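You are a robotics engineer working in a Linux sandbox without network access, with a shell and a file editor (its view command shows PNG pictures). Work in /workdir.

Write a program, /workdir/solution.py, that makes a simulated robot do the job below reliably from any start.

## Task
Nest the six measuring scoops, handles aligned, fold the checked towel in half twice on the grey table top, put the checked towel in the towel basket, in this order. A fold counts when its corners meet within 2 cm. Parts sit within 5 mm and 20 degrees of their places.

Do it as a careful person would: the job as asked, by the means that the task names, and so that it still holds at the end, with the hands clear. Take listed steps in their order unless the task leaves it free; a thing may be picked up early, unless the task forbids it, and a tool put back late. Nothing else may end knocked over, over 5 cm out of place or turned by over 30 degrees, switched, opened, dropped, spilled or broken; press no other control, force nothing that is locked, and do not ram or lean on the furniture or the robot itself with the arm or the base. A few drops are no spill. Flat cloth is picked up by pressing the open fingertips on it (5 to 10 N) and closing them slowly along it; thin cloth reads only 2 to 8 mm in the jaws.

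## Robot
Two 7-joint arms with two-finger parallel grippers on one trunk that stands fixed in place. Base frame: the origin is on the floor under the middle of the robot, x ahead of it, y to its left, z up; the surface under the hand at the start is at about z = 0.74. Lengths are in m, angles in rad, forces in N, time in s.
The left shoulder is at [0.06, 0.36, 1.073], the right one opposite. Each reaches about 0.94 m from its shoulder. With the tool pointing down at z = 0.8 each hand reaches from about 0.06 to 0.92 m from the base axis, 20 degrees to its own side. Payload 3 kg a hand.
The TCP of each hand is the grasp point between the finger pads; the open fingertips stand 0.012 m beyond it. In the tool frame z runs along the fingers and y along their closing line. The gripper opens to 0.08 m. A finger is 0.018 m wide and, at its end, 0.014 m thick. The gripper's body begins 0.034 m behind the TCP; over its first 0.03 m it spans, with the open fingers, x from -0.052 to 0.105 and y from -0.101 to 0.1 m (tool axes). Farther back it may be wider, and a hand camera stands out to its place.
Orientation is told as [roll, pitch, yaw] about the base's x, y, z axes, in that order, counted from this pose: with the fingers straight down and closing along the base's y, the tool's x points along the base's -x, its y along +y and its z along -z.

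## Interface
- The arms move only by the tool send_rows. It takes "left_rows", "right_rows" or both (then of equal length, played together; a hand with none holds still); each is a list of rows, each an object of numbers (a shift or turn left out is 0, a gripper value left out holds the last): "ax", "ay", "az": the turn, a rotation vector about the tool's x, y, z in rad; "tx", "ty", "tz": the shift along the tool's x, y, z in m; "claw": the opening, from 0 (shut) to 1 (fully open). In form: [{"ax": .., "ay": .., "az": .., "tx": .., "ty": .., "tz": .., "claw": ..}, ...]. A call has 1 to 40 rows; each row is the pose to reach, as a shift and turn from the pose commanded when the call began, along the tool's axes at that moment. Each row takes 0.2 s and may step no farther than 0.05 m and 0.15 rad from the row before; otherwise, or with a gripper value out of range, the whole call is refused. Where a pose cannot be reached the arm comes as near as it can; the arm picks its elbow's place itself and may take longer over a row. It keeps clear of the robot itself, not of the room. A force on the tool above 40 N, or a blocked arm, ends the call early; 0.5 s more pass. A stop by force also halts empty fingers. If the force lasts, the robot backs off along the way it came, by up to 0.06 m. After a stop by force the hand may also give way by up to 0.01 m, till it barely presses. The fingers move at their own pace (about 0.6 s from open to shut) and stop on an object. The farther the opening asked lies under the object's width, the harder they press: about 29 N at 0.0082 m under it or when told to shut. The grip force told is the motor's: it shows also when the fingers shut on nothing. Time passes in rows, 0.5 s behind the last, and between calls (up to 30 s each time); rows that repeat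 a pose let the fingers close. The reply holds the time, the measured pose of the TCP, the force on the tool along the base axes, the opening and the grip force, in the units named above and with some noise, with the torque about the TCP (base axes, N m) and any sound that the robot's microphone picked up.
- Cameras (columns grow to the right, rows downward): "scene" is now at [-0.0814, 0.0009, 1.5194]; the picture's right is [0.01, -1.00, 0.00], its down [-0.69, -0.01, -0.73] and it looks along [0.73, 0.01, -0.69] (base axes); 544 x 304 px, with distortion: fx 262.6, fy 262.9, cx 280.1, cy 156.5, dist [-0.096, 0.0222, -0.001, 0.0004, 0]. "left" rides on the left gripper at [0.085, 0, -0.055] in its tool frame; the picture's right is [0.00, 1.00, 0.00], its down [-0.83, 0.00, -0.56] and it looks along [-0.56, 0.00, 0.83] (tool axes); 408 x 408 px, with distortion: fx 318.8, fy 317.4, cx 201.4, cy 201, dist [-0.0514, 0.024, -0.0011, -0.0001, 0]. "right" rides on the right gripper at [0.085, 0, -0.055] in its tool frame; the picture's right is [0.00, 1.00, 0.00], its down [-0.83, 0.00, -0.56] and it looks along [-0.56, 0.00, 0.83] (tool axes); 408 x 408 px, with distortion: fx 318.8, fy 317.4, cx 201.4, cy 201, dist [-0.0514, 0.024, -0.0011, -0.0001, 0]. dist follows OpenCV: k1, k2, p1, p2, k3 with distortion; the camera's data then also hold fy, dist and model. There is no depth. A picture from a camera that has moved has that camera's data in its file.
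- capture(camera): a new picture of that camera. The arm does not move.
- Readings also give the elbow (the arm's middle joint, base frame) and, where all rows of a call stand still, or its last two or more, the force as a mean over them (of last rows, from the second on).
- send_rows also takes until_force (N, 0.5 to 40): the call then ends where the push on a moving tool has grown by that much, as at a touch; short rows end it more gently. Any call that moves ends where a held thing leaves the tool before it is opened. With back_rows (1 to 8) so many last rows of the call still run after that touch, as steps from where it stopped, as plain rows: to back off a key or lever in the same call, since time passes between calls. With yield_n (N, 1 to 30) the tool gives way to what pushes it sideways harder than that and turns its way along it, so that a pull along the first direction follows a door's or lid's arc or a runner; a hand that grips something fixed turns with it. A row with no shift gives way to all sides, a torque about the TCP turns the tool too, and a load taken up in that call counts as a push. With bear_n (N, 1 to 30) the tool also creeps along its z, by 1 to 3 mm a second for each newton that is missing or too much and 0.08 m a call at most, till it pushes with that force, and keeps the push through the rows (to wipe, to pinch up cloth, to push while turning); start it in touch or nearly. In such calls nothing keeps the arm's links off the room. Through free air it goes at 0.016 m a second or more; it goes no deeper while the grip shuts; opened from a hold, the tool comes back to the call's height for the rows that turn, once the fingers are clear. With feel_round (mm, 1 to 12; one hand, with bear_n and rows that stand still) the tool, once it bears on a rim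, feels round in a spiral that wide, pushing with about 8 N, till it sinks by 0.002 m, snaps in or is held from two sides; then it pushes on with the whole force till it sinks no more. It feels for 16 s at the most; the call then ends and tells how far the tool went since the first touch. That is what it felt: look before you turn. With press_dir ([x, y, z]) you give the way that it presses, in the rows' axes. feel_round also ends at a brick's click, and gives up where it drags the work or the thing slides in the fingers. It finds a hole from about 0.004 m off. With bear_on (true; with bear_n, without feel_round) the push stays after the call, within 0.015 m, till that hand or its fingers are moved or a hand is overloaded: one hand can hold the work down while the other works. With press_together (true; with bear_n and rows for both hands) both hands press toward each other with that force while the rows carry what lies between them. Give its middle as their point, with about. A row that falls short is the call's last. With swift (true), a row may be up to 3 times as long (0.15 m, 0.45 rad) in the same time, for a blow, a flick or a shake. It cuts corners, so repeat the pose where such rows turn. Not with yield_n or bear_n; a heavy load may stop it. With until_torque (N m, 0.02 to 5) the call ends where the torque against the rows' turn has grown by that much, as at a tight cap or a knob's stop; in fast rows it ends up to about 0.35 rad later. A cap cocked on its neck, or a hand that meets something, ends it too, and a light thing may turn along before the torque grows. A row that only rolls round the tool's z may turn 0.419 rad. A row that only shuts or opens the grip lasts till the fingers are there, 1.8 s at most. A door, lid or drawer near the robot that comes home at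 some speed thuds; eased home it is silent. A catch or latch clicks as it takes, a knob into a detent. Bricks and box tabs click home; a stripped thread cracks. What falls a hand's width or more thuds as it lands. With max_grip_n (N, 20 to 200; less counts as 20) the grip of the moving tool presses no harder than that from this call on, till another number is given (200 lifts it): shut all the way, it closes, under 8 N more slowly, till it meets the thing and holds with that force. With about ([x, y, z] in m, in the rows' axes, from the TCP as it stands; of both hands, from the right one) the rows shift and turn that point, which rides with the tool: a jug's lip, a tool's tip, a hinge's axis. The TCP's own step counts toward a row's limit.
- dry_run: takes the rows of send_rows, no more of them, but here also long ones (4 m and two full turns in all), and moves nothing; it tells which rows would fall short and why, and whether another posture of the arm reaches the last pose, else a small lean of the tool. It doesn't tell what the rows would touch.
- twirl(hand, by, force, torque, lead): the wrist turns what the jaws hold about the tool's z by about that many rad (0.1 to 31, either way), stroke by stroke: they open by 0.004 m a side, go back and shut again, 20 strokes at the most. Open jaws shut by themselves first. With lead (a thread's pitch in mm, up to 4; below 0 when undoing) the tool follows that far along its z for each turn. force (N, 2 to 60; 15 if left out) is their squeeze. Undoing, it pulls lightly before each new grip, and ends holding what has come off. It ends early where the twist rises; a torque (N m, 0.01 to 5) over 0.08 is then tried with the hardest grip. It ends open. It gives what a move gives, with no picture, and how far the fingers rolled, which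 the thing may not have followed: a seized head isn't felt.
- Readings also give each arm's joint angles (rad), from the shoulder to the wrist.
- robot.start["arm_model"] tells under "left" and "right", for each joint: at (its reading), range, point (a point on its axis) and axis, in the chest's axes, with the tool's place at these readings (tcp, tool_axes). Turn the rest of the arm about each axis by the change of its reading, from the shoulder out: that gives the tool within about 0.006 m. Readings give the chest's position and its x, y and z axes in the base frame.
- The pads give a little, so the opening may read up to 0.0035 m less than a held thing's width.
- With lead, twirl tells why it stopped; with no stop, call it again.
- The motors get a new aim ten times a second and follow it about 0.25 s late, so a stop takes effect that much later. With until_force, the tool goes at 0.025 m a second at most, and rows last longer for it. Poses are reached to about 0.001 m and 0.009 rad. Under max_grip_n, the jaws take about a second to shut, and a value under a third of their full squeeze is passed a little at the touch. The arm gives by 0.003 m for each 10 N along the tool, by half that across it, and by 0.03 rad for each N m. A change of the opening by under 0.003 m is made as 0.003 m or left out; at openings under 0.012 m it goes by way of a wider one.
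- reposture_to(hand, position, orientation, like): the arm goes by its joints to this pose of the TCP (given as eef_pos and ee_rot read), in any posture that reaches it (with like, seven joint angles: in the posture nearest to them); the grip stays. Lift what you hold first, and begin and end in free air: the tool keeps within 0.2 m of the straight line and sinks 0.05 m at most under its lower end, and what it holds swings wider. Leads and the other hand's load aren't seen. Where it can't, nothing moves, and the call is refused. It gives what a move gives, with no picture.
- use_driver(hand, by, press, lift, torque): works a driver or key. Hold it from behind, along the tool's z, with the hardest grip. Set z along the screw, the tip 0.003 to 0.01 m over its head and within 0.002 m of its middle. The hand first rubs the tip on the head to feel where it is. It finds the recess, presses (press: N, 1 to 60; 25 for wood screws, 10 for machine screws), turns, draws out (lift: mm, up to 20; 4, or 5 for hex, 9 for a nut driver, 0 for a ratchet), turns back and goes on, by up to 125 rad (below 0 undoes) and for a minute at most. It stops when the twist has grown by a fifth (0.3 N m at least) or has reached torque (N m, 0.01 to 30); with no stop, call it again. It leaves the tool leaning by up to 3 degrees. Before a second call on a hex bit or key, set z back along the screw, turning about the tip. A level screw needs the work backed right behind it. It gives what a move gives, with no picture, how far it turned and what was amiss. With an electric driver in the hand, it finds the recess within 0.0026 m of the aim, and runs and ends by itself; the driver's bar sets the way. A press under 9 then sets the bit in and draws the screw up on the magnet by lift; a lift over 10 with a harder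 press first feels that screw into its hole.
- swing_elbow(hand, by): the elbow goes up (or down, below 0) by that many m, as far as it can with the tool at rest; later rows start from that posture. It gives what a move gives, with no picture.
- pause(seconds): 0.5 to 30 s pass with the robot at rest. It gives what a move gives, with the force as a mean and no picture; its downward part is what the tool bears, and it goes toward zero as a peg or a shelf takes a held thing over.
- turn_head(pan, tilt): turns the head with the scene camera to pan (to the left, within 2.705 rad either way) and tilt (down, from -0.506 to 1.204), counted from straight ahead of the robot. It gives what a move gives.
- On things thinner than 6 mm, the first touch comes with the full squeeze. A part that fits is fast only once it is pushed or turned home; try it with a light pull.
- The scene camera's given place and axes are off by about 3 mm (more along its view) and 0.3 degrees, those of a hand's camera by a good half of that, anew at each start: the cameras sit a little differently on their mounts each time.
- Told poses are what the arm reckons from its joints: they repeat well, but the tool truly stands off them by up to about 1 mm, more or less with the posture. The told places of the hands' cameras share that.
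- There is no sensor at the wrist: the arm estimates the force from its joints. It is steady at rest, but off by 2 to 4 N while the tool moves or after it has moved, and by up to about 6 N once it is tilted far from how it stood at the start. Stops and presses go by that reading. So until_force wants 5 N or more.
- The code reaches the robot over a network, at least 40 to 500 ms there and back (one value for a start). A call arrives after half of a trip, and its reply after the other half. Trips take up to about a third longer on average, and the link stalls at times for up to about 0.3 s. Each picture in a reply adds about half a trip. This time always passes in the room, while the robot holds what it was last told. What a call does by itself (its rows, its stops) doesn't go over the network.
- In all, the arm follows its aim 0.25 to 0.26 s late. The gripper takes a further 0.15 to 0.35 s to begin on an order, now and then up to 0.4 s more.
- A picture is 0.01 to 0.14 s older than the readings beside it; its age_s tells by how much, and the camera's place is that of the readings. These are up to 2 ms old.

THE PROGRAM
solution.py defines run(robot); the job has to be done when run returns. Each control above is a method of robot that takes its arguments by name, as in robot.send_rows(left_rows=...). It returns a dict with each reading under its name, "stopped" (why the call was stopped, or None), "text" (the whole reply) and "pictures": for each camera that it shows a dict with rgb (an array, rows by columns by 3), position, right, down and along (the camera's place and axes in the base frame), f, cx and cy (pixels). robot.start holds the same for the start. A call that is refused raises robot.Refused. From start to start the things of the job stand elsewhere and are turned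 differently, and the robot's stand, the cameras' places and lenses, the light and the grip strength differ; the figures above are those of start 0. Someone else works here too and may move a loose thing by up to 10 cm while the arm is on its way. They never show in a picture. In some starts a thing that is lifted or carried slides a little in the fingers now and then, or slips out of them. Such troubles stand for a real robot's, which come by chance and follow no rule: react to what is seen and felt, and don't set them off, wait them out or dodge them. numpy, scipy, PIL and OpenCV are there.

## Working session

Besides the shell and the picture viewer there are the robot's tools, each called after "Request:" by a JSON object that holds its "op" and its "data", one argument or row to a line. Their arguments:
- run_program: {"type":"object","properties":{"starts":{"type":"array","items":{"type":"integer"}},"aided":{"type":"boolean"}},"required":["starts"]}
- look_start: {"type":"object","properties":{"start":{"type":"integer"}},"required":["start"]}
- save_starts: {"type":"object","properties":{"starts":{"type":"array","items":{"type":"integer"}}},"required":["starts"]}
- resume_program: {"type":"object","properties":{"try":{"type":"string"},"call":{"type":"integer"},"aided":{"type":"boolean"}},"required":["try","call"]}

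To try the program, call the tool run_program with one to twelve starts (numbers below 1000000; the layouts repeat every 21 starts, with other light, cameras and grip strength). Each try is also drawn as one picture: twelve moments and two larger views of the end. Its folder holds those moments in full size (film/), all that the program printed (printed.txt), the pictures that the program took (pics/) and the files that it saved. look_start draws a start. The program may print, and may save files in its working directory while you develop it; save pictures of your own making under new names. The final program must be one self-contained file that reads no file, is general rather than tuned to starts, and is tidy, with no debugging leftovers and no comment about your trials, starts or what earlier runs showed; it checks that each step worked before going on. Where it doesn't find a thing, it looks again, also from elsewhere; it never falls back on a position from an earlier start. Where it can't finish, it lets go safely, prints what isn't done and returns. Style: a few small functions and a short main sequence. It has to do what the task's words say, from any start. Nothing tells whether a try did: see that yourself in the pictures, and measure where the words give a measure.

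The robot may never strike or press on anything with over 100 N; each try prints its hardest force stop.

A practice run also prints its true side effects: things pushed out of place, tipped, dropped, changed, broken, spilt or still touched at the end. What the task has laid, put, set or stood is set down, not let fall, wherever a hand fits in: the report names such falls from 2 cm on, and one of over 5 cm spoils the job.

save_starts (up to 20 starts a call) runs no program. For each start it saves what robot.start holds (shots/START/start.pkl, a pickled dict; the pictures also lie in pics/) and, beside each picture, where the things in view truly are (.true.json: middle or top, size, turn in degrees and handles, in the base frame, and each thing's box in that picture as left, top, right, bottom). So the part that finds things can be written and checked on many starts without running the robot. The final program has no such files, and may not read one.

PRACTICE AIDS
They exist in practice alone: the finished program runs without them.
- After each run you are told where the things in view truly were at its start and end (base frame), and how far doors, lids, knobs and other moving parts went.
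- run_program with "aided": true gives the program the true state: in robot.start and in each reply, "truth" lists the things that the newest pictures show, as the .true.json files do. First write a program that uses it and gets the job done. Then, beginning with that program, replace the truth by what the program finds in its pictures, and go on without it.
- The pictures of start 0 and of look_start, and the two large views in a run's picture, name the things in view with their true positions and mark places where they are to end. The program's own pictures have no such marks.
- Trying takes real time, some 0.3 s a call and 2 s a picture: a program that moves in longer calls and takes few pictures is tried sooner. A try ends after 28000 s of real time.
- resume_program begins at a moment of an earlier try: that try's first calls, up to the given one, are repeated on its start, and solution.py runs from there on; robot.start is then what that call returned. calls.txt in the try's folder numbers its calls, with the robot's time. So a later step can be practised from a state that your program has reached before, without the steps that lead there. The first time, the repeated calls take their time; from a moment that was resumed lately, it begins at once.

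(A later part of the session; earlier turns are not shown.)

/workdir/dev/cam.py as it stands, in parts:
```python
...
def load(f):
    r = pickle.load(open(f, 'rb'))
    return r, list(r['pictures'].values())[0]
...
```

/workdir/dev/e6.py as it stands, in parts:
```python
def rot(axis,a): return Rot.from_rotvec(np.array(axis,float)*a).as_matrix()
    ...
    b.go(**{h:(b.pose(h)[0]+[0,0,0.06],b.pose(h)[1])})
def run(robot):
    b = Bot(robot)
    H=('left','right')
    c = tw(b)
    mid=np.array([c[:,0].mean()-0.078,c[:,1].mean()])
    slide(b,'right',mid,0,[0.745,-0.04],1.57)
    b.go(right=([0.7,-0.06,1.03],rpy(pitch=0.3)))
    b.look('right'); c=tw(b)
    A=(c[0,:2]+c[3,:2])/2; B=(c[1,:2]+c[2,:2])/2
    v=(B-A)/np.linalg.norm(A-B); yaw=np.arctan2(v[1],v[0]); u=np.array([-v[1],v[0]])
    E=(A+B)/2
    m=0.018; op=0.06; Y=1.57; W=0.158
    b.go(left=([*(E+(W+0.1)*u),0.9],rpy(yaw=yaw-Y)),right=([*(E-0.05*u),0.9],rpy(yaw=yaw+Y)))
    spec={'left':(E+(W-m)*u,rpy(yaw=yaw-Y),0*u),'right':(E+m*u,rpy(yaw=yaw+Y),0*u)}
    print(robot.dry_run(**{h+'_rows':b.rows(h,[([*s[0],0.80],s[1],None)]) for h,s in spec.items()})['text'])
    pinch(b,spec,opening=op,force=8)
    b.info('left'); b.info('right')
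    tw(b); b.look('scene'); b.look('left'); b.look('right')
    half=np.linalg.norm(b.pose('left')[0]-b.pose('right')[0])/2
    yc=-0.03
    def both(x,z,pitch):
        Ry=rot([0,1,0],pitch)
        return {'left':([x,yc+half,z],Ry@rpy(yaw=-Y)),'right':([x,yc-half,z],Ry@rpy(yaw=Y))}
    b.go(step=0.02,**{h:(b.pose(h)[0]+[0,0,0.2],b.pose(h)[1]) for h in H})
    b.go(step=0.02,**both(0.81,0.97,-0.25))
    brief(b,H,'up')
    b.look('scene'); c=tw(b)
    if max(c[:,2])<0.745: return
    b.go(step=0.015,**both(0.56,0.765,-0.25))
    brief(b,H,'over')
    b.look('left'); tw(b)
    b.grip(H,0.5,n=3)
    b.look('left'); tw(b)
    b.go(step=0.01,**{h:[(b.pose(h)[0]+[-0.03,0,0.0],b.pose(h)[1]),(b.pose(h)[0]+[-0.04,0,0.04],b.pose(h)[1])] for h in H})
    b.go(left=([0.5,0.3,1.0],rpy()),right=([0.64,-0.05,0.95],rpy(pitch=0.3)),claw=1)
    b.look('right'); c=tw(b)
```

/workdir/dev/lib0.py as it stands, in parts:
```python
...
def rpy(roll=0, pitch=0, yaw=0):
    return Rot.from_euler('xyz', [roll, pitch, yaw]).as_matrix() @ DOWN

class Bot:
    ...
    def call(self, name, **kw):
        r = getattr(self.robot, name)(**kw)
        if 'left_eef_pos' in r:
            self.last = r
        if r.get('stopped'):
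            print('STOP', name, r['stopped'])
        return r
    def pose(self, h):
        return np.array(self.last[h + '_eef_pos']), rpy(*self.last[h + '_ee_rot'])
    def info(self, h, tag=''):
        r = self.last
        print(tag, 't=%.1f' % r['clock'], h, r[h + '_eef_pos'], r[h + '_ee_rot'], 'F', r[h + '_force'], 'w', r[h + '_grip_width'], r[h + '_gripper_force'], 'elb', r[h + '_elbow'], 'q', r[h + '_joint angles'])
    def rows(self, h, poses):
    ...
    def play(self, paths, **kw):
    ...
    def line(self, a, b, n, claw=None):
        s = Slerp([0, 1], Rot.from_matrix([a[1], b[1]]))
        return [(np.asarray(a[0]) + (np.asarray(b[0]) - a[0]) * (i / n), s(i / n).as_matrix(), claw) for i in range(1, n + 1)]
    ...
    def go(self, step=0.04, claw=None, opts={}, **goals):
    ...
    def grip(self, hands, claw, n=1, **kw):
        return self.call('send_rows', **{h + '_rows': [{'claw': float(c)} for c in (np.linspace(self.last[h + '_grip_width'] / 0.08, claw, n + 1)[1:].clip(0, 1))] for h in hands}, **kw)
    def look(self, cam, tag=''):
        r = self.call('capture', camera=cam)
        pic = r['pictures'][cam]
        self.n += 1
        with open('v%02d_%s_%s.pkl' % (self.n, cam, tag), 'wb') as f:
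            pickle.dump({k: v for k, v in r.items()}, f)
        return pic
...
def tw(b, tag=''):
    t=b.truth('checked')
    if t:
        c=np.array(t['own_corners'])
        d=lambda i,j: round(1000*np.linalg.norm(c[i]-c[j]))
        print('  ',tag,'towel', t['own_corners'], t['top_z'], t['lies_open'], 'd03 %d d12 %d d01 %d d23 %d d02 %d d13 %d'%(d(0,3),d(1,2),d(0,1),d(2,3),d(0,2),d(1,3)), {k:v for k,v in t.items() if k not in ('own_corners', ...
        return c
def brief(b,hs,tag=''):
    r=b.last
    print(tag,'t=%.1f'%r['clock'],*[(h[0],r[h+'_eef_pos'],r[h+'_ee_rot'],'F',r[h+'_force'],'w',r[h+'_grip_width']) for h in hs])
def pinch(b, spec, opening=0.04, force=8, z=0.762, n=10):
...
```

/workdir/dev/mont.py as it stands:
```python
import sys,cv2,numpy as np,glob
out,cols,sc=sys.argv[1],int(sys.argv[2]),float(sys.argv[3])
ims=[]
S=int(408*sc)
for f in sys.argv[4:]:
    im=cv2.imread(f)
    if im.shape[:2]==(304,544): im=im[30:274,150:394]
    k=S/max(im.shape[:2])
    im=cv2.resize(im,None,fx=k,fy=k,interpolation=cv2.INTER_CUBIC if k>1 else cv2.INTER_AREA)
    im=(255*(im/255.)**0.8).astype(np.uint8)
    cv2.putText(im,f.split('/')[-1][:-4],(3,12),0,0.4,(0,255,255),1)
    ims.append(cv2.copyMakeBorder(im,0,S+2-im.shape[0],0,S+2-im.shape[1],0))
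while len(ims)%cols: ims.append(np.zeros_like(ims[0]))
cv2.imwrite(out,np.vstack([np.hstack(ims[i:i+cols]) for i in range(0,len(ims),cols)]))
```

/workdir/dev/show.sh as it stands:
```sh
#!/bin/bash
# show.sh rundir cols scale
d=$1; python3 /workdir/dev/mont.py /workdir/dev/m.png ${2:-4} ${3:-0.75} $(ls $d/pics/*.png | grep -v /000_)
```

View /workdir/dev/m.png

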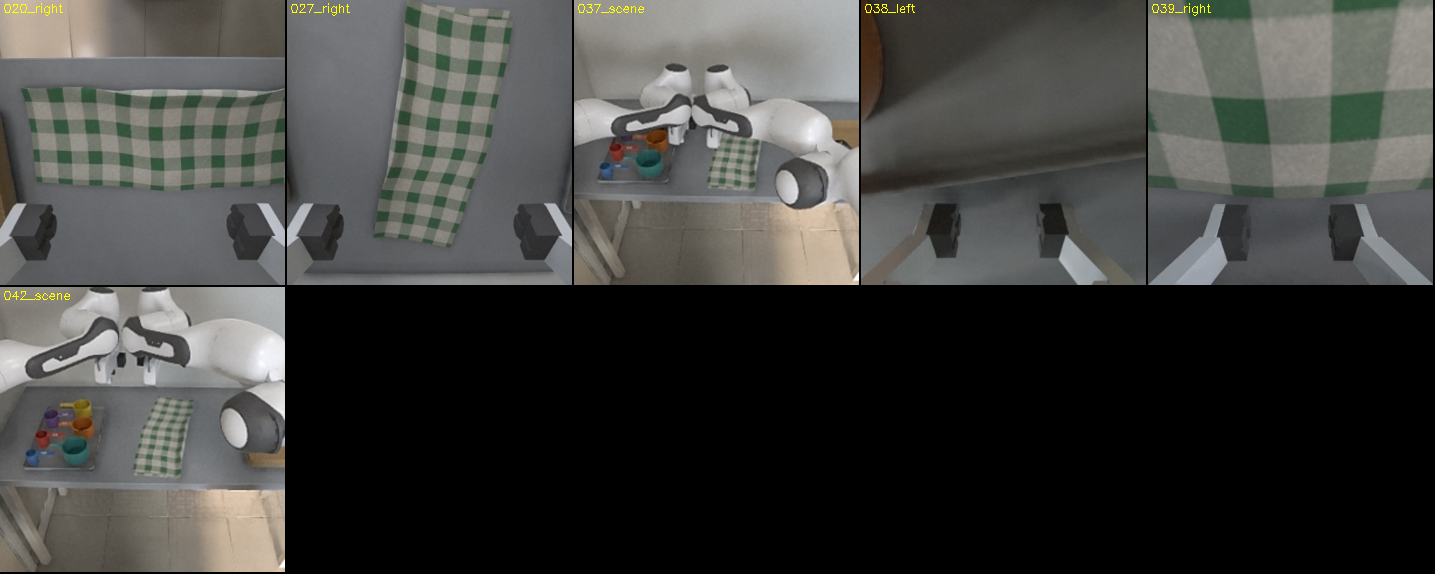

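```bash
cd /workdir; grep -n . runs/011_start0/calls.txt | sed -n 1,30p | cut -c1-60 | tr '\n' ';'; python3 - <<'E'
s=open('dev/e6.py').read()
i=s.index('def run')
s=s[:i]+'''def run(robot):
    b = Bot(robot)
    H=('left','right')
    c=tw(b)
    A=(c[0,:2]+c[3,:2])/2; B=(c[1,:2]+c[2,:2])/2
    v=(B-A)/np.linalg.norm(A-B); yaw=np.arctan2(v[1],v[0]); u=np.array([-v[1],v[0]])
    m=0.016; op=0.06; Y=1.57; W=0.152
    E=(A+B)/2-W*u
    def RR(h,lean,yaw=0,pitch=0):
        s=1 if h=='left' else -1
        return rot([0,0,1],yaw)@rot([0,1,0],pitch)@rot([1,0,0],-s*lean)@rpy(yaw=-s*Y)
    b.go(left=([*(E+(W+0.05)*u),0.9],RR('left',0.2,yaw)),right=([*(E-0.05*u),0.9],RR('right',0.2,yaw)))
    b.info('left'); b.info('right')
    M=E+W/2*u
    for lean in (0,0.1,0.2,0.3):
        for sp in (0.125,0.11,0.095):
            t=robot.dry_run(**{h+'_rows':b.rows(h,[([*(M+s*sp/2*u),0.76],RR(h,lean,yaw),None)]) for h,s in zip(H,(1,-1))})['text']
            print(lean,sp,t[:200].replace('\\n',' | '))
    lean=0.2
    spec={'left':(E+(W-m)*u,RR('left',lean,yaw),0*u),'right':(E+m*u,RR('right',lean,yaw),0*u)}
    pinch(b,spec,opening=op,force=8)
    b.info('left'); b.info('right')
    tw(b); b.look('scene'); b.look('left'); b.look('right')
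    half=np.linalg.norm(b.pose('left')[0]-b.pose('right')[0])/2
    yc=-0.03
    def both(x,z,pitch):
        return {'left':([x,yc+half,z],RR('left',lean,0,pitch)),'right':([x,yc-half,z],RR('right',lean,0,pitch))}
    b.go(step=0.02,**{h:(b.pose(h)[0]+[0,0,0.2],b.pose(h)[1]) for h in H})
    b.go(step=0.02,**both(0.81,0.97,-0.25))
    brief(b,H,'up')
    b.look('scene'); c=tw(b)
    if max(c[:,2])<0.745: return
    b.go(step=0.015,**both(0.56,0.765,-0.2))
    brief(b,H,'over')
    b.look('left'); tw(b)
    b.grip(H,0.5,n=3)
    b.look('left'); tw(b)
    b.go(step=0.01,**{h:[(b.pose(h)[0]+[-0.03,0,0.0],b.pose(h)[1]),(b.pose(h)[0]+[-0.04,0,0.04],b.pose(h)[1])] for h in H})
    b.go(left=([0.5,0.3,1.0],rpy()),right=([0.64,-0.05,0.95],rpy(pitch=0.3)),claw=1)
    b.look('right'); c=tw(b)
'''
open('dev/e6.py','w').write(s)
E
cat dev/lib0.py dev/e6.py > solution.py
```

```text
1:1 3.9 s send_rows;2:2 5.8 s send_rows;3:3 7.9 s send_rows;4:4 9.3 s send_rows;5:5 17.5 s send_rows;6:6 20.6 s send_rows;7:7 21.8 s send_rows;8:8 21.8 s capture;9:9 26.6 s send_rows;10:10 26.6 s capture;11:11 28.4 s send_rows;12:12 28.5 s capture;13:13 30.1 s send_rows;14:14 34.0 s send_rows;15:15 34.1 s capture;16:16 36.1 s send_rows;17:17 38.3 s send_rows;18:18 43.7 s send_rows;19:19 44.6 s send_rows;20:20 47.8 s send_rows;21:21 47.9 s capture;22:22 52.0 s send_rows;23:23 52.1 s dry_run;24:24 55.5 s send_rows;25:25 57.0 s send_rows;26:26 59.1 s send_rows;27:27 60.5 s send_rows;28:28 63.1 s send_rows;29:29 63.1 s capture;30:30 63.2 s capture;
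```

Request:
{"op": "resume_program", "data": {
  "try": "011_start0",
  "call": 21,
  "aided": true
}}

```text
start 0: the program ran to its end; ended at 81 s after 31 calls; force stops 0; side effects: none; picture: runs/012_start0/film.png
truly, at the start (base frame, m): orange measuring scoop middle [0.735, 0.281, 0.769], turned 90.0 degrees; yellow measuring scoop middle [0.835, 0.276, 0.769], turned 90.0 degrees; purple measuring scoop middle [0.785, 0.358, 0.769], turned -90.0 degrees; red measuring scoop middle [0.677, 0.362, 0.769], turned -90.0 degrees; blue measuring scoop middle [0.589, 0.373, 0.768], turned -90.0 degrees; checked towel middle [0.725, -0.074, 0.741], its own corners [[0.55, 0.135, 0.741], [0.577, -0.287, 0.741], [0.893, -0.277, 0.741], [0.866, 0.145, 0.742]], 100% lying open; grey table top top [0.78, -0.06, 0.74], turned -90.0 degrees; towel basket top [0.723, -0.44, 0.744], turned -90.0 degrees; teal measuring scoop middle [0.625, 0.285, 0.769], turned 90.0 degrees; door lever middle [0.389, 0.622, 1.021], turned to -0.0 degrees (shut 0.0, open 40.0); draining tray middle [0.723, 0.315, 0.747], turned -90.0 degrees
truly, at the end (base frame, m): orange measuring scoop middle [0.735, 0.281, 0.769], turned 90.0 degrees; yellow measuring scoop middle [0.835, 0.276, 0.769], turned 90.0 degrees; purple measuring scoop middle [0.785, 0.358, 0.769], turned -90.0 degrees; red measuring scoop middle [0.677, 0.362, 0.769], turned -90.0 degrees; blue measuring scoop middle [0.589, 0.373, 0.768], turned -90.0 degrees; checked towel middle [0.65, -0.045, 0.746], its own corners [[0.73, -0.059, 0.741], [0.778, -0.066, 0.745], [0.759, 0.052, 0.741], [0.731, 0.045, 0.741]], 33% lying open; grey table top top [0.78, -0.06, 0.74], turned -90.0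 degrees; towel basket top [0.723, -0.44, 0.744], turned -90.0 degrees; teal measuring scoop middle [0.625, 0.285, 0.769], turned 90.0 degrees; door lever middle [0.389, 0.622, 1.021], turned to -0.0 degrees (shut 0.0, open 40.0); draining tray middle [0.723, 0.315, 0.747], turned -90.0 degrees; towel basket middle [0.723, -0.44, 0.76], turned -90.0 degrees
truly, parts that move: door lever turns from 0 (shut) to 40 (open) degrees: -0 at the start, -0 to -0 on the way, -0 at the end
0.017 rad; another posture of the arm reaches the last pose)
0.1 0.125 every row is in reach
0.1 0.11 every row is in reach
0.1 0.095 every row is in reach
0.2 0.125 every row is in reach
0.2 0.11 every row is in reach
0.2 0.095 every row is in reach
0.3 0.125 every row is in reach
0.3 0.11 every row is in reach
0.3 0.095 every row is in reach
pressed t=57.2 ('l', [0.7567, 0.0085, 0.7563], [0.005, -0.202, -1.764], 'F', [0.5, 1.1, 7.1], 'w', 0.0596) ('r', [0.7345, -0.1063, 0.7564], [0.0, -0.203, 1.372], 'F', [1.6, -1.2, 7.5], 'w', 0.0596)
levelled t=58.6 ('l', [0.7568, 0.0084, 0.7562], [0.0, -0.204, -1.77], 'F', [-1.0, 0.9, 8.4], 'w', 0.0596) ('r', [0.735, -0.1062, 0.7563], [0.0, -0.203, 1.372], 'F', [-0.1, -1.5, 9.9], 'w', 0.0596)
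pinched t=63.7 ('l', [0.7565, 0.0072, 0.7561], [0.0, -0.199, -1.764], 'F', [-2.1, 1.2, 7.7], 'w', 0.0094) ('r', [0.735, -0.1053, 0.7563], [0.003, -0.197, 1.379], 'F', [-1.5, 0.9, 9.7], 'w', 0.0035)
 t=63.7 left [0.7565, 0.0072, 0.7561] [0.0, -0.199, -1.764] F [-2.1, 1.2, 7.7] w 0.0094 28.7 elb [0.351, 0.2178, 1.1137] q [0.469, 1.19, -0.059, 1.002, 0.312, 0.922, -1.503]
 t=63.7 right [0.735, -0.1053, 0.7563] [0.003, -0.197, 1.379] F [-1.5, 0.9, 9.7] w 0.0035 27.1 elb [0.3667, -0.3282, 1.1801] q [0.0, 0.998, 0.403, 1.496, -0.262, 0.627, -0.956]
    towel [[0.568, 0.055, 0.741], [0.937, -0.013, 0.741], [0.949, -0.011, 0.742], [0.583, 0.061, 0.743]] 0.768 0.46 d03 16 d12 12 d01 375 d23 373 d02 387 d13 362 {}
up t=68.2 ('l', [0.8099, 0.0268, 0.97], [0.257, -0.19, -1.618], 'F', [-0.2, -0.3, 0.3], 'w', 0.0092) ('r', [0.8094, -0.0866, 0.969], [-0.257, -0.19, 1.618], 'F', [0.0, 0.7, 1.1], 'w', 0.0034)
    towel [[0.763, -0.059, 0.741], [0.81, -0.038, 0.741], [0.812, 0.062, 0.767], [0.816, 0.045, 0.775]] 0.978 0.08 d03 122 d12 103 d01 51 d23 19 d02 133 d13 90 {}
over t=73.2 ('l', [0.5601, 0.0272, 0.7656], [0.204, -0.199, -1.615], 'F', [-0.7, 0.5, 1.0], 'w', 0.0091) ('r', [0.5602, -0.0883, 0.7656], [-0.201, -0.194, 1.616], 'F', [0.2, -0.4, 4.2], 'w', 0.0034)
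    towel [[0.73, -0.059, 0.741], [0.778, -0.066, 0.745], [0.758, 0.052, 0.741], [0.731, 0.045, 0.741]] 0.777 0.3 d03 104 d12 120 d01 49 d23 28 d02 114 d13 121 {}
    towel [[0.73, -0.059, 0.741], [0.778, -0.066, 0.745], [0.759, 0.052, 0.741], [0.731, 0.045, 0.741]] 0.777 0.33 d03 104 d12 120 d01 49 d23 29 d02 115 d13 121 {}
    towel [[0.73, -0.059, 0.741], [0.778, -0.066, 0.745], [0.759, 0.052, 0.741], [0.731, 0.045, 0.741]] 0.776 0.33 d03 104 d12 120 d01 49 d23 29 d02 115 d13 121 {}
```

```bash
cd /workdir; d=$(ls -d runs/* | tail -1); echo $d; head -19 $d/printed.txt; dev/show.sh $d 5 0.7
```

```text
runs/012_start0
    towel [[0.546, 0.063, 0.741], [0.961, -0.016, 0.741], [0.974, -0.015, 0.742], [0.56, 0.069, 0.743]] 0.756 0.54 d03 15 d12 13 d01 422 d23 422 d02 435 d13 410 {}
 t=51.3 left [0.7694, 0.0747, 0.8994] [-0.004, -0.197, -1.766] F [-0.9, 0.3, 0.3] w 0.0797 0.1 elb [0.333, 0.2481, 1.2119] q [0.421, 0.876, -0.12, 1.196, 0.33, 1.072, -1.58]
 t=51.3 right [0.7211, -0.1727, 0.9005] [0.001, -0.202, 1.384] F [0.8, -0.2, 2.1] w 0.0797 0.0 elb [0.311, -0.371, 1.2819] q [-0.208, 0.648, 0.517, 1.724, -0.166, 0.764, -1.063]
0 0.125 every row is in reach
0 0.11 every row is in reach
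0 0.095 left hand would fall short: row 1 (row 1: the arm would meet the other arm; short by 0.011 m and 0.017 rad; another posture of the arm reaches the last pose)
0.1 0.125 every row is in reach
0.1 0.11 every row is in reach
0.1 0.095 every row is in reach
0.2 0.125 every row is in reach
0.2 0.11 every row is in reach
0.2 0.095 every row is in reach
0.3 0.125 every row is in reach
0.3 0.11 every row is in reach
0.3 0.095 every row is in reach
pressed t=57.2 ('l', [0.7567, 0.0085, 0.7563], [0.005, -0.202, -1.764], 'F', [0.5, 1.1, 7.1], 'w', 0.0596) ('r', [0.7345, -0.1063, 0.7564], [0.0, -0.203, 1.372], 'F', [1.6, -1.2, 7.5], 'w', 0.0596)
levelled t=58.6 ('l', [0.7568, 0.0084, 0.7562], [0.0, -0.204, -1.77], 'F', [-1.0, 0.9, 8.4], 'w', 0.0596) ('r', [0.735, -0.1062, 0.7563], [0.0, -0.203, 1.372], 'F', [-0.1, -1.5, 9.9], 'w', 0.0596)
pinched t=63.7 ('l', [0.7565, 0.0072, 0.7561], [0.0, -0.199, -1.764], 'F', [-2.1, 1.2, 7.7], 'w', 0.0094) ('r', [0.735, -0.1053, 0.7563], [0.003, -0.197, 1.379], 'F', [-1.5, 0.9, 9.7], 'w', 0.0035)
 t=63.7 left [0.7565, 0.0072, 0.7561] [0.0, -0.199, -1.764] F [-2.1, 1.2, 7.7] w 0.0094 28.7 elb [0.351, 0.2178, 1.1137] q [0.469, 1.19, -0.059, 1.002, 0.312, 0.922, -1.503]
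```

View /workdir/dev/m.png

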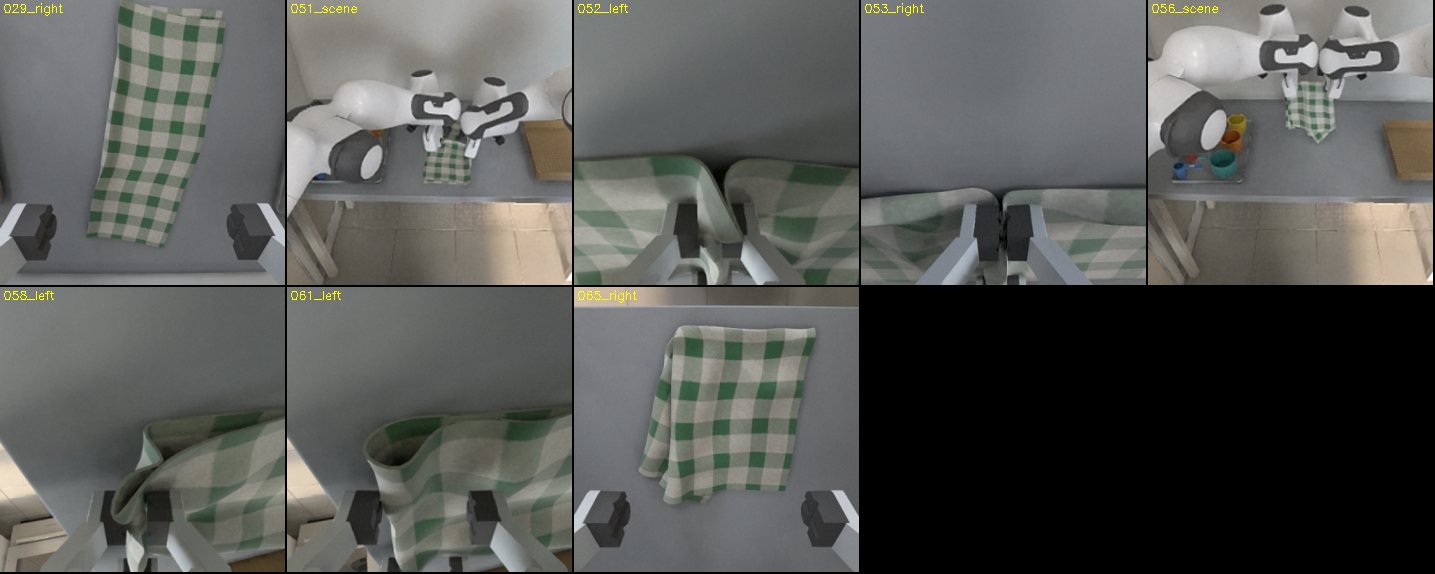

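```bash
cd /workdir; python3 - <<'E'
import cv2,numpy as np
ims=[]
for f in ['012_start0/pics/052_left','012_start0/pics/053_right','010_start0/pics/026_right']:
    im=cv2.imread(f'runs/{f}.png')[150:408,75:333]
    ims.append((255*(cv2.resize(im,None,fx=2,fy=2,interpolation=cv2.INTER_CUBIC)/255.)**0.6).astype(np.uint8))
cv2.imwrite('dev/m.png',np.hstack(ims))
E
```

```text
(no output)
```

View /workdir/dev/m.png

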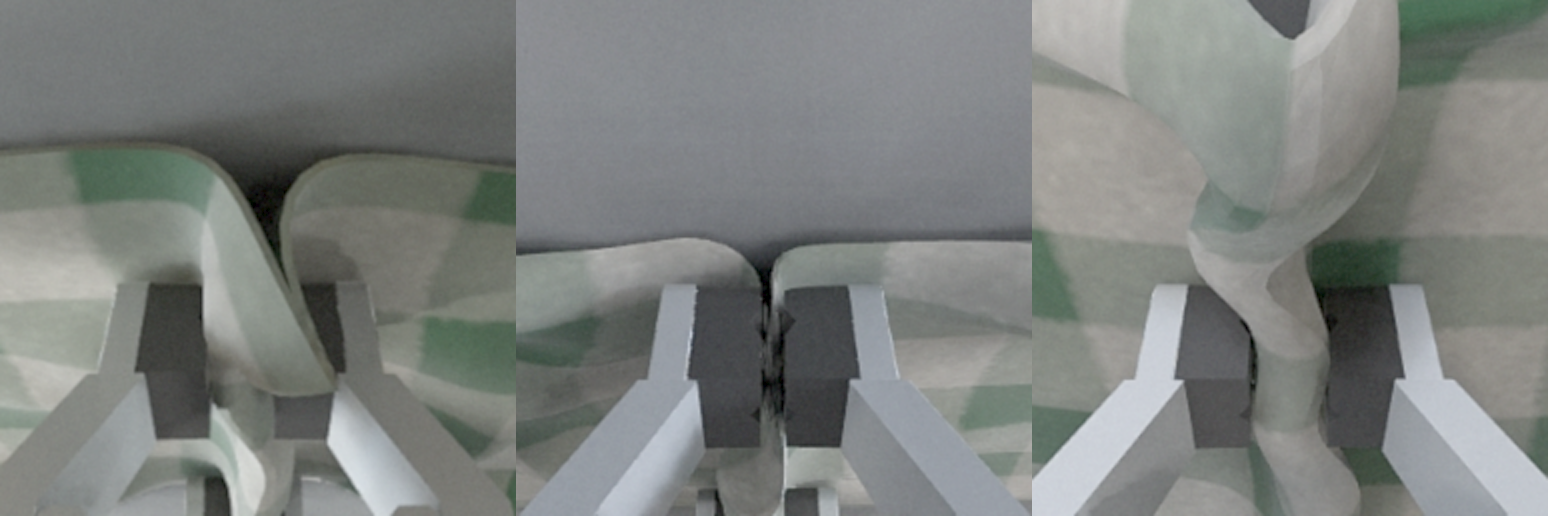

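```bash
cd /workdir; cat >> dev/lib0.py <<'E'

def rot(axis,a): return Rot.from_rotvec(np.array(axis,float)*a).as_matrix()
def slide(b,h,at,yaw0,to,yaw1,force=6):
    b.go(claw=1,**{h:[([*at,0.80],rpy(yaw=yaw0)),([*at,0.765],rpy(yaw=yaw0))]})
    b.call('send_rows', bear_n=force, **{h+'_rows':[{}]*8})
    p,R=b.pose(h)
    b.play({h:b.line((p,R),([*to,p[2]],rpy(yaw=yaw1)),24)},bear_n=force)
    b.go(**{h:(b.pose(h)[0]+[0,0,0.06],b.pose(h)[1])})
def fold1(b,m=0.02,op=0.05):
    H=('left','right')
    c = tw(b)
    A=(c[0,:2]+c[3,:2])/2; B=(c[1,:2]+c[2,:2])/2
    u=(A-B)/np.linalg.norm(A-B); yaw=np.arctan2(-u[0],u[1])
    Y=1.55
    pinch(b,{'left':(A-m*u,rpy(yaw=yaw+Y),0*u),'right':(B+m*u,rpy(yaw=yaw-Y),0*u)},opening=op,force=8)
    half=np.linalg.norm(b.pose('left')[0]-b.pose('right')[0])/2
    yc=(A+B)[1]/2
    def both(x,z,pitch):
        Ry=rot([0,1,0],pitch)
        return {'left':([x,yc+half,z],Ry@rpy(yaw=Y)),'right':([x,yc-half,z],Ry@rpy(yaw=-Y))}
    b.go(step=0.03,**{h:[(b.pose(h)[0]+[0,0,0.16],b.pose(h)[1]),both(0.76,0.91,0.0)[h]] for h in H})
    b.go(step=0.02,**both(0.575,0.762,-0.25))
    b.grip(H,0.4,n=3)
    b.go(step=0.015,**{h:[(b.pose(h)[0]+[-0.035,0,0.0],b.pose(h)[1]),(b.pose(h)[0]+[-0.04,0,0.04],b.pose(h)[1])] for h in H})
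    return tw(b,'fold1')
def variant(robot):
    import zlib
    keys={KEYS}
    return keys.get(tuple(robot.start['left_eef_pos']),0)
E
cat > dev/build.py <<'E'
import sys,pickle,glob
keys={tuple(pickle.load(open(f,'rb'))['left_eef_pos']):int(f.split('/')[-2]) for f in glob.glob('/workdir/shots/*/start.pkl')}
s=open('/workdir/dev/lib0.py').read().replace('{KEYS}',repr(keys))+open(sys.argv[1]).read()
open('/workdir/solution.py','w').write(s)
E
cat > dev/e7.py <<'E'
def run(robot):
    b = Bot(robot)
    k=variant(robot)
    c=fold1(b)
    b.go(left=([0.5,0.3,0.95],rpy()),right=([0.62,-0.2,0.85],rpy()))
    trials={0:[(0.04,8,10),(0.06,5,20),(0.08,8,10)],21:[(0.05,12,10),(0.035,6,10),(0.06,8,3)]}[k]
    R=rpy(yaw=3.14)
    b.go(right=([0.66,-0.06,0.85],rpy(yaw=1.57)))
    for op,f,n in trials:
        c=tw(b)
        at=np.array([c[:,0].mean()-0.035,c[:,1].mean()])
        print('TRIAL',op,f,n)
        b.go(right=([*at,0.83],R))
        pinch(b,{'right':(at,R,np.zeros(2))},opening=op,force=f,n=n)
        tw(b); b.look('right')
        b.go(step=0.02,right=([*at,0.80],R))
        brief(b,['right']); tw(b); b.look('right')
        b.go(step=0.02,right=([*at,0.76],R))
        b.call('send_rows', bear_n=5, right_rows=[{}]*4)
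        b.grip(['right'],min(1,op/0.08+0.1),n=6,bear_n=5)
        b.go(step=0.02,right=([*at,0.83],R))
        b.look('right')
E
python3 dev/build.py dev/e7.py
```

```text
(no output)
```

Request:
{"op": "run_program", "data": {
  "starts": [0,21],
  "aided": true
}}

```text
start 0: the program ran to its end; ended at 121 s after 53 calls; force stops 0; side effects: none; picture: runs/013_start0/film.png
truly, at the start (base frame, m): orange measuring scoop middle [0.735, 0.281, 0.769], turned 90.0 degrees; yellow measuring scoop middle [0.835, 0.276, 0.769], turned 90.0 degrees; purple measuring scoop middle [0.785, 0.358, 0.769], turned -90.0 degrees; red measuring scoop middle [0.677, 0.362, 0.769], turned -90.0 degrees; blue measuring scoop middle [0.589, 0.373, 0.768], turned -90.0 degrees; checked towel middle [0.725, -0.074, 0.741], its own corners [[0.55, 0.135, 0.741], [0.577, -0.287, 0.741], [0.893, -0.277, 0.741], [0.866, 0.145, 0.742]], 100% lying open; grey table top top [0.78, -0.06, 0.74], turned -90.0 degrees; towel basket top [0.723, -0.44, 0.744], turned -90.0 degrees; teal measuring scoop middle [0.625, 0.285, 0.769], turned 90.0 degrees; door lever middle [0.389, 0.622, 1.021], turned to -0.0 degrees (shut 0.0, open 40.0); draining tray middle [0.723, 0.315, 0.747], turned -90.0 degrees
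truly, at the end (base frame, m): orange measuring scoop middle [0.735, 0.281, 0.769], turned 90.0 degrees; yellow measuring scoop middle [0.835, 0.276, 0.769], turned 90.0 degrees; purple measuring scoop middle [0.785, 0.358, 0.769], turned -90.0 degrees; red measuring scoop middle [0.677, 0.362, 0.769], turned -90.0 degrees; blue measuring scoop middle [0.589, 0.373, 0.768], turned -90.0 degrees; checked towel middle [0.672, -0.03, 0.747], its own corners [[0.603, 0.154, 0.741], [0.592, -0.204, 0.741], [0.842, -0.175, 0.741], [0.684, 0.157, 0.741]], 54% lying open; grey table top top [0.78, -0.06, 0.74], turned -90.0 degrees; towel basket top [0.723, -0.44, 0.744], turned -90.0 degrees; teal measuring scoop middle [0.625, 0.285, 0.769], turned 90.0 degrees; draining tray middle [0.723, 0.315, 0.747], turned -90.0 degrees; door lever middle [0.389, 0.622, 1.021], turned to -0.0 degrees (shut 0.0, open 40.0); towel basket middle [0.723, -0.44, 0.76], turned -90.0 degrees
truly, parts that move: door lever turns from 0 (shut) to 40 (open) degrees: -0 at the start, -0 to -0 on the way, -0 at the end
0398)
levelled t=41.2 ('r', [0.6524, -0.0174, 0.7557], [0.001, -0.002, 3.14], 'F', [1.5, -1.0, 7.8], 'w', 0.0398)
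pinched t=49.6 ('r', [0.6522, -0.0171, 0.7558], [-0.005, 0.002, 3.138], 'F', [1.2, 0.0, 7.1], 'w', 0.0027)
    towel [[0.613, 0.174, 0.741], [0.59, -0.232, 0.741], [0.851, -0.193, 0.741], [0.686, 0.178, 0.741]] 0.77 0.63 d03 73 d12 264 d01 407 d23 406 d02 437 d13 421 {}
 t=50.8 ('r', [0.6516, -0.0184, 0.797], [0.003, -0.005, 3.138], 'F', [1.2, 0.1, 0.3], 'w', 0.0025)
    towel [[0.613, 0.174, 0.741], [0.591, -0.233, 0.741], [0.849, -0.184, 0.741], [0.677, 0.173, 0.742]] 0.797 0.61 d03 64 d12 263 d01 408 d23 396 d02 429 d13 415 {}
    towel [[0.607, 0.19, 0.741], [0.59, -0.233, 0.741], [0.854, -0.191, 0.741], [0.678, 0.191, 0.741]] 0.764 0.66 d03 71 d12 267 d01 423 d23 421 d02 454 d13 433 {}
TRIAL 0.06 5 20
pressed t=67.1 ('r', [0.6476, -0.0107, 0.7563], [0.002, 0.0, 3.138], 'F', [-0.5, 1.3, 5.0], 'w', 0.0601)
levelled t=68.5 ('r', [0.6476, -0.0108, 0.7563], [0.002, 0.0, 3.138], 'F', [-0.5, 1.4, 5.1], 'w', 0.0601)
pinched t=74.1 ('r', [0.6478, -0.0109, 0.7603], [-0.002, 0.002, 3.14], 'F', [0.8, 0.8, 5.8], 'w', 0.0036)
    towel [[0.612, 0.175, 0.741], [0.594, -0.226, 0.741], [0.843, -0.188, 0.741], [0.67, 0.167, 0.741]] 0.77 0.6 d03 59 d12 252 d01 401 d23 395 d02 430 d13 400 {}
 t=75.1 ('r', [0.6471, -0.0112, 0.7986], [0.002, -0.004, 3.14], 'F', [-0.6, -1.6, 1.2], 'w', 0.0029)
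    towel [[0.61, 0.162, 0.741], [0.593, -0.213, 0.741], [0.841, -0.174, 0.741], [0.674, 0.157, 0.741]] 0.808 0.55 d03 64 d12 251 d01 375 d23 371 d02 408 d13 379 {}
    towel [[0.605, 0.176, 0.741], [0.592, -0.221, 0.741], [0.847, -0.18, 0.741], [0.678, 0.177, 0.741]] 0.772 0.6 d03 73 d12 258 d01 397 d23 395 d02 430 d13 407 {}
TRIAL 0.08 8 10
pressed t=96.2 ('r', [0.646, -0.011, 0.7556], [-0.004, 0.007, -3.14], 'F', [-1.3, 0.3, 8.7], 'w', 0.0799)
levelled t=97.6 ('r', [0.646, -0.0111, 0.7557], [0.0, -0.002, 3.14], 'F', [-0.4, 0.8, 8.2], 'w', 0.0799)
pinched t=107.7 ('r', [0.6464, -0.0105, 0.7561], [0.002, -0.002, 3.14], 'F', [1.8, 1.0, 6.9], 'w', 0.0083)
    towel [[0.608, 0.146, 0.741], [0.59, -0.198, 0.741], [0.833, -0.181, 0.741], [0.665, 0.15, 0.741]] 0.78 0.52 d03 57 d12 244 d01 344 d23 371 d02 397 d13 356 {}
 t=109.5 ('r', [0.6449, -0.0137, 0.7967], [0.003, -0.004, 3.14], 'F', [0.4, 0.8, 2.9], 'w', 0.0042)
    towel [[0.6, 0.133, 0.741], [0.592, -0.192, 0.741], [0.826, -0.173, 0.741], [0.669, 0.14, 0.742]] 0.821 0.48 d03 69 d12 235 d01 325 d23 350 d02 380 d13 341 {}

start 21: the program ran to its end; ended at 99 s after 53 calls; force stops 0; side effects: none; picture: runs/013_start21/film.png
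truly, at the start (base frame, m): orange measuring scoop middle [0.735, 0.281, 0.769], turned 90.0 degrees; yellow measuring scoop middle [0.835, 0.276, 0.769], turned 90.0 degrees; purple measuring scoop middle [0.785, 0.358, 0.769], turned -90.0 degrees; red measuring scoop middle [0.677, 0.362, 0.769], turned -90.0 degrees; blue measuring scoop middle [0.589, 0.373, 0.768], turned -90.0 degrees; checked towel middle [0.725, -0.074, 0.741], its own corners [[0.55, 0.135, 0.741], [0.577, -0.287, 0.741], [0.893, -0.277, 0.741], [0.866, 0.145, 0.742]], 100% lying open; grey table top top [0.78, -0.06, 0.74], turned -90.0 degrees; towel basket top [0.723, -0.44, 0.744], turned -90.0 degrees; teal measuring scoop middle [0.625, 0.285, 0.769], turned 90.0 degrees; door lever middle [0.389, 0.622, 1.021], turned to -0.0 degrees (shut 0.0, open 40.0); draining tray middle [0.723, 0.315, 0.747], turned -90.0 degrees
truly, at the end (base frame, m): orange measuring scoop middle [0.735, 0.281, 0.769], turned 90.0 degrees; yellow measuring scoop middle [0.835, 0.276, 0.769], turned 90.0 degrees; purple measuring scoop middle [0.785, 0.358, 0.769], turned -90.0 degrees; red measuring scoop middle [0.677, 0.362, 0.769], turned -90.0 degrees; blue measuring scoop middle [0.589, 0.373, 0.768], turned -90.0 degrees; checked towel middle [0.668, -0.073, 0.746], its own corners [[0.743, 0.08, 0.741], [0.758, -0.214, 0.741], [0.77, -0.215, 0.742], [0.75, 0.063, 0.743]], 39% lying open; grey table top top [0.78, -0.06, 0.74], turned -90.0 degrees; towel basket top [0.723, -0.44, 0.744], turned -90.0 degrees; teal measuring scoop middle [0.625, 0.285, 0.769], turned 90.0 degrees; draining tray middle [0.723, 0.315, 0.747], turned -90.0 degrees; door lever middle [0.389, 0.622, 1.021],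 turned to -0.0 degrees (shut 0.0, open 40.0); towel basket middle [0.723, -0.44, 0.76], turned -90.0 degrees
truly, parts that move: door lever turns from 0 (shut) to 40 (open) degrees: -0 at the start, -0 to -0 on the way, -0 at the end
95)
levelled t=44.0 ('r', [0.683, -0.0691, 0.7541], [0.0, 0.004, 3.135], 'F', [1.8, 1.9, 11.4], 'w', 0.0497)
pinched t=48.4 ('r', [0.6836, -0.0688, 0.7541], [-0.003, -0.002, 3.138], 'F', [0.7, 0.5, 13.8], 'w', 0.0085)
    towel [[0.725, 0.126, 0.741], [0.725, -0.253, 0.741], [0.732, -0.263, 0.743], [0.732, 0.113, 0.743]] 0.778 0.47 d03 15 d12 12 d01 379 d23 376 d02 389 d13 366 {}
 t=50.0 ('r', [0.679, -0.0712, 0.7934], [0.0, -0.007, -3.14], 'F', [0.2, 0.6, 0.5], 'w', 0.0069)
    towel [[0.727, 0.113, 0.741], [0.729, -0.245, 0.741], [0.74, -0.249, 0.742], [0.735, 0.097, 0.742]] 0.805 0.44 d03 18 d12 12 d01 358 d23 346 d02 362 d13 342 {}
    towel [[0.724, 0.123, 0.741], [0.728, -0.257, 0.741], [0.739, -0.261, 0.742], [0.733, 0.108, 0.743]] 0.78 0.47 d03 18 d12 12 d01 380 d23 369 d02 384 d13 365 {}
TRIAL 0.035 6 10
pressed t=62.2 ('r', [0.6955, -0.0717, 0.7546], [0.002, 0.0, 3.136], 'F', [0.0, -0.2, 4.9], 'w', 0.0351)
levelled t=63.7 ('r', [0.6958, -0.0716, 0.7545], [0.0, 0.004, -3.14], 'F', [0.1, 0.2, 6.1], 'w', 0.0351)
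pinched t=66.8 ('r', [0.696, -0.0714, 0.7547], [-0.007, -0.005, 3.136], 'F', [0.7, 1.0, 6.0], 'w', 0.004)
    towel [[0.735, 0.108, 0.741], [0.737, -0.243, 0.741], [0.748, -0.246, 0.742], [0.742, 0.091, 0.742]] 0.786 0.45 d03 18 d12 11 d01 351 d23 337 d02 354 d13 334 {}
 t=68.3 ('r', [0.6957, -0.0719, 0.7966], [0.003, -0.007, -3.14], 'F', [0.0, 2.5, 1.4], 'w', 0.004)
    towel [[0.74, 0.093, 0.741], [0.739, -0.23, 0.741], [0.75, -0.234, 0.742], [0.747, 0.075, 0.742]] 0.817 0.42 d03 19 d12 12 d01 323 d23 309 d02 327 d13 305 {}
    towel [[0.739, 0.093, 0.741], [0.737, -0.238, 0.741], [0.748, -0.242, 0.742], [0.747, 0.076, 0.742]] 0.786 0.43 d03 19 d12 12 d01 331 d23 318 d02 335 d13 314 {}
TRIAL 0.06 8 3
pressed t=82.0 ('r', [0.7079, -0.0767, 0.7542], [0.002, 0.004, -3.141], 'F', [0.6, 0.5, 7.7], 'w', 0.0601)
levelled t=83.4 ('r', [0.7079, -0.0767, 0.7542], [0.002, 0.004, -3.141], 'F', [0.6, 0.5, 7.7], 'w', 0.0601)
pinched t=86.3 ('r', [0.7087, -0.0765, 0.7543], [-0.002, -0.003, 3.138], 'F', [0.0, 0.5, 8.0], 'w', 0.0042)
    towel [[0.757, 0.062, 0.741], [0.755, -0.205, 0.741], [0.767, -0.206, 0.742], [0.761, 0.043, 0.742]] 0.793 0.38 d03 19 d12 12 d01 267 d23 249 d02 268 d13 248 {}
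 t=87.8 ('r', [0.7064, -0.0794, 0.7959], [0.0, -0.005, 3.138], 'F', [1.0, -0.3, -0.1], 'w', 0.0042)
    towel [[0.761, 0.047, 0.741], [0.762, -0.193, 0.741], [0.774, -0.193, 0.742], [0.765, 0.027, 0.743]] 0.832 0.36 d03 20 d12 12 d01 240 d23 220 d02 240 d13 220 {}
```

```bash
cd /workdir; ds=$(ls -d runs/* | tail -2); ls -ld --time-style=full-iso $ds; for d in $ds; do grep -v "pressed\|levelled" $d/printed.txt | sed 's/towel .*\]\] //' | cut -c1-150; done; python3 dev/mont.py dev/m.png 6 0.65 $(for d in $ds; do ls $d/pics/*.png | grep -v /000_; done)
```

```text
drwxr-xr-x 4 agent agent 4096 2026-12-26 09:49:58.930421854 +0000 runs/013_start0
drwxr-xr-x 4 agent agent 4096 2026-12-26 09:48:35.034418315 +0000 runs/013_start21
    0.743 1.0 d03 316 d12 316 d01 423 d23 423 d02 536 d13 520 {}
pinched t=17.5 ('l', [0.7115, 0.1194, 0.7539], [0.0, 0.005, 1.615], 'F', [-2.0, 0.5, 8.2], 'w', 0.0025) ('r', [0.7339, -0.2615, 0.7545], [0.002, -0.00
STOP send_rows stopped in row 4 (right hand): the held thing left the tool; the commanded pose is now the measured one
   fold1 0.765 0.67 d03 79 d12 281 d01 422 d23 422 d02 454 d13 440 {}
    0.765 0.67 d03 79 d12 281 d01 422 d23 422 d02 454 d13 440 {}
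TRIAL 0.04 8 10
pinched t=49.6 ('r', [0.6522, -0.0171, 0.7558], [-0.005, 0.002, 3.138], 'F', [1.2, 0.0, 7.1], 'w', 0.0027)
    0.77 0.63 d03 73 d12 264 d01 407 d23 406 d02 437 d13 421 {}
 t=50.8 ('r', [0.6516, -0.0184, 0.797], [0.003, -0.005, 3.138], 'F', [1.2, 0.1, 0.3], 'w', 0.0025)
    0.797 0.61 d03 64 d12 263 d01 408 d23 396 d02 429 d13 415 {}
    0.764 0.66 d03 71 d12 267 d01 423 d23 421 d02 454 d13 433 {}
TRIAL 0.06 5 20
pinched t=74.1 ('r', [0.6478, -0.0109, 0.7603], [-0.002, 0.002, 3.14], 'F', [0.8, 0.8, 5.8], 'w', 0.0036)
    0.77 0.6 d03 59 d12 252 d01 401 d23 395 d02 430 d13 400 {}
 t=75.1 ('r', [0.6471, -0.0112, 0.7986], [0.002, -0.004, 3.14], 'F', [-0.6, -1.6, 1.2], 'w', 0.0029)
    0.808 0.55 d03 64 d12 251 d01 375 d23 371 d02 408 d13 379 {}
    0.772 0.6 d03 73 d12 258 d01 397 d23 395 d02 430 d13 407 {}
TRIAL 0.08 8 10
pinched t=107.7 ('r', [0.6464, -0.0105, 0.7561], [0.002, -0.002, 3.14], 'F', [1.8, 1.0, 6.9], 'w', 0.0083)
    0.78 0.52 d03 57 d12 244 d01 344 d23 371 d02 397 d13 356 {}
 t=109.5 ('r', [0.6449, -0.0137, 0.7967], [0.003, -0.004, 3.14], 'F', [0.4, 0.8, 2.9], 'w', 0.0042)
    0.821 0.48 d03 69 d12 235 d01 325 d23 350 d02 380 d13 341 {}
    0.743 1.0 d03 316 d12 316 d01 423 d23 423 d02 536 d13 520 {}
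pinched t=18.9 ('l', [0.7107, 0.1196, 0.7547], [-0.002, 0.0, 1.616], 'F', [-2.4, -2.6, 8.1], 'w', 0.0029) ('r', [0.7346, -0.2626, 0.7536], [0.004, -0.
   fold1 0.756 0.53 d03 13 d12 13 d01 423 d23 423 d02 434 d13 412 {}
    0.756 0.53 d03 13 d12 13 d01 423 d23 423 d02 434 d13 412 {}
TRIAL 0.05 12 10
pinched t=48.4 ('r', [0.6836, -0.0688, 0.7541], [-0.003, -0.002, 3.138], 'F', [0.7, 0.5, 13.8], 'w', 0.0085)
    0.778 0.47 d03 15 d12 12 d01 379 d23 376 d02 389 d13 366 {}
 t=50.0 ('r', [0.679, -0.0712, 0.7934], [0.0, -0.007, -3.14], 'F', [0.2, 0.6, 0.5], 'w', 0.0069)
    0.805 0.44 d03 18 d12 12 d01 358 d23 346 d02 362 d13 342 {}
    0.78 0.47 d03 18 d12 12 d01 380 d23 369 d02 384 d13 365 {}
TRIAL 0.035 6 10
pinched t=66.8 ('r', [0.696, -0.0714, 0.7547], [-0.007, -0.005, 3.136], 'F', [0.7, 1.0, 6.0], 'w', 0.004)
    0.786 0.45 d03 18 d12 11 d01 351 d23 337 d02 354 d13 334 {}
 t=68.3 ('r', [0.6957, -0.0719, 0.7966], [0.003, -0.007, -3.14], 'F', [0.0, 2.5, 1.4], 'w', 0.004)
    0.817 0.42 d03 19 d12 12 d01 323 d23 309 d02 327 d13 305 {}
    0.786 0.43 d03 19 d12 12 d01 331 d23 318 d02 335 d13 314 {}
TRIAL 0.06 8 3
pinched t=86.3 ('r', [0.7087, -0.0765, 0.7543], [-0.002, -0.003, 3.138], 'F', [0.0, 0.5, 8.0], 'w', 0.0042)
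    0.793 0.38 d03 19 d12 12 d01 267 d23 249 d02 268 d13 248 {}
 t=87.8 ('r', [0.7064, -0.0794, 0.7959], [0.0, -0.005, 3.138], 'F', [1.0, -0.3, -0.1], 'w', 0.0042)
    0.832 0.36 d03 20 d12 12 d01 240 d23 220 d02 240 d13 220 {}
```

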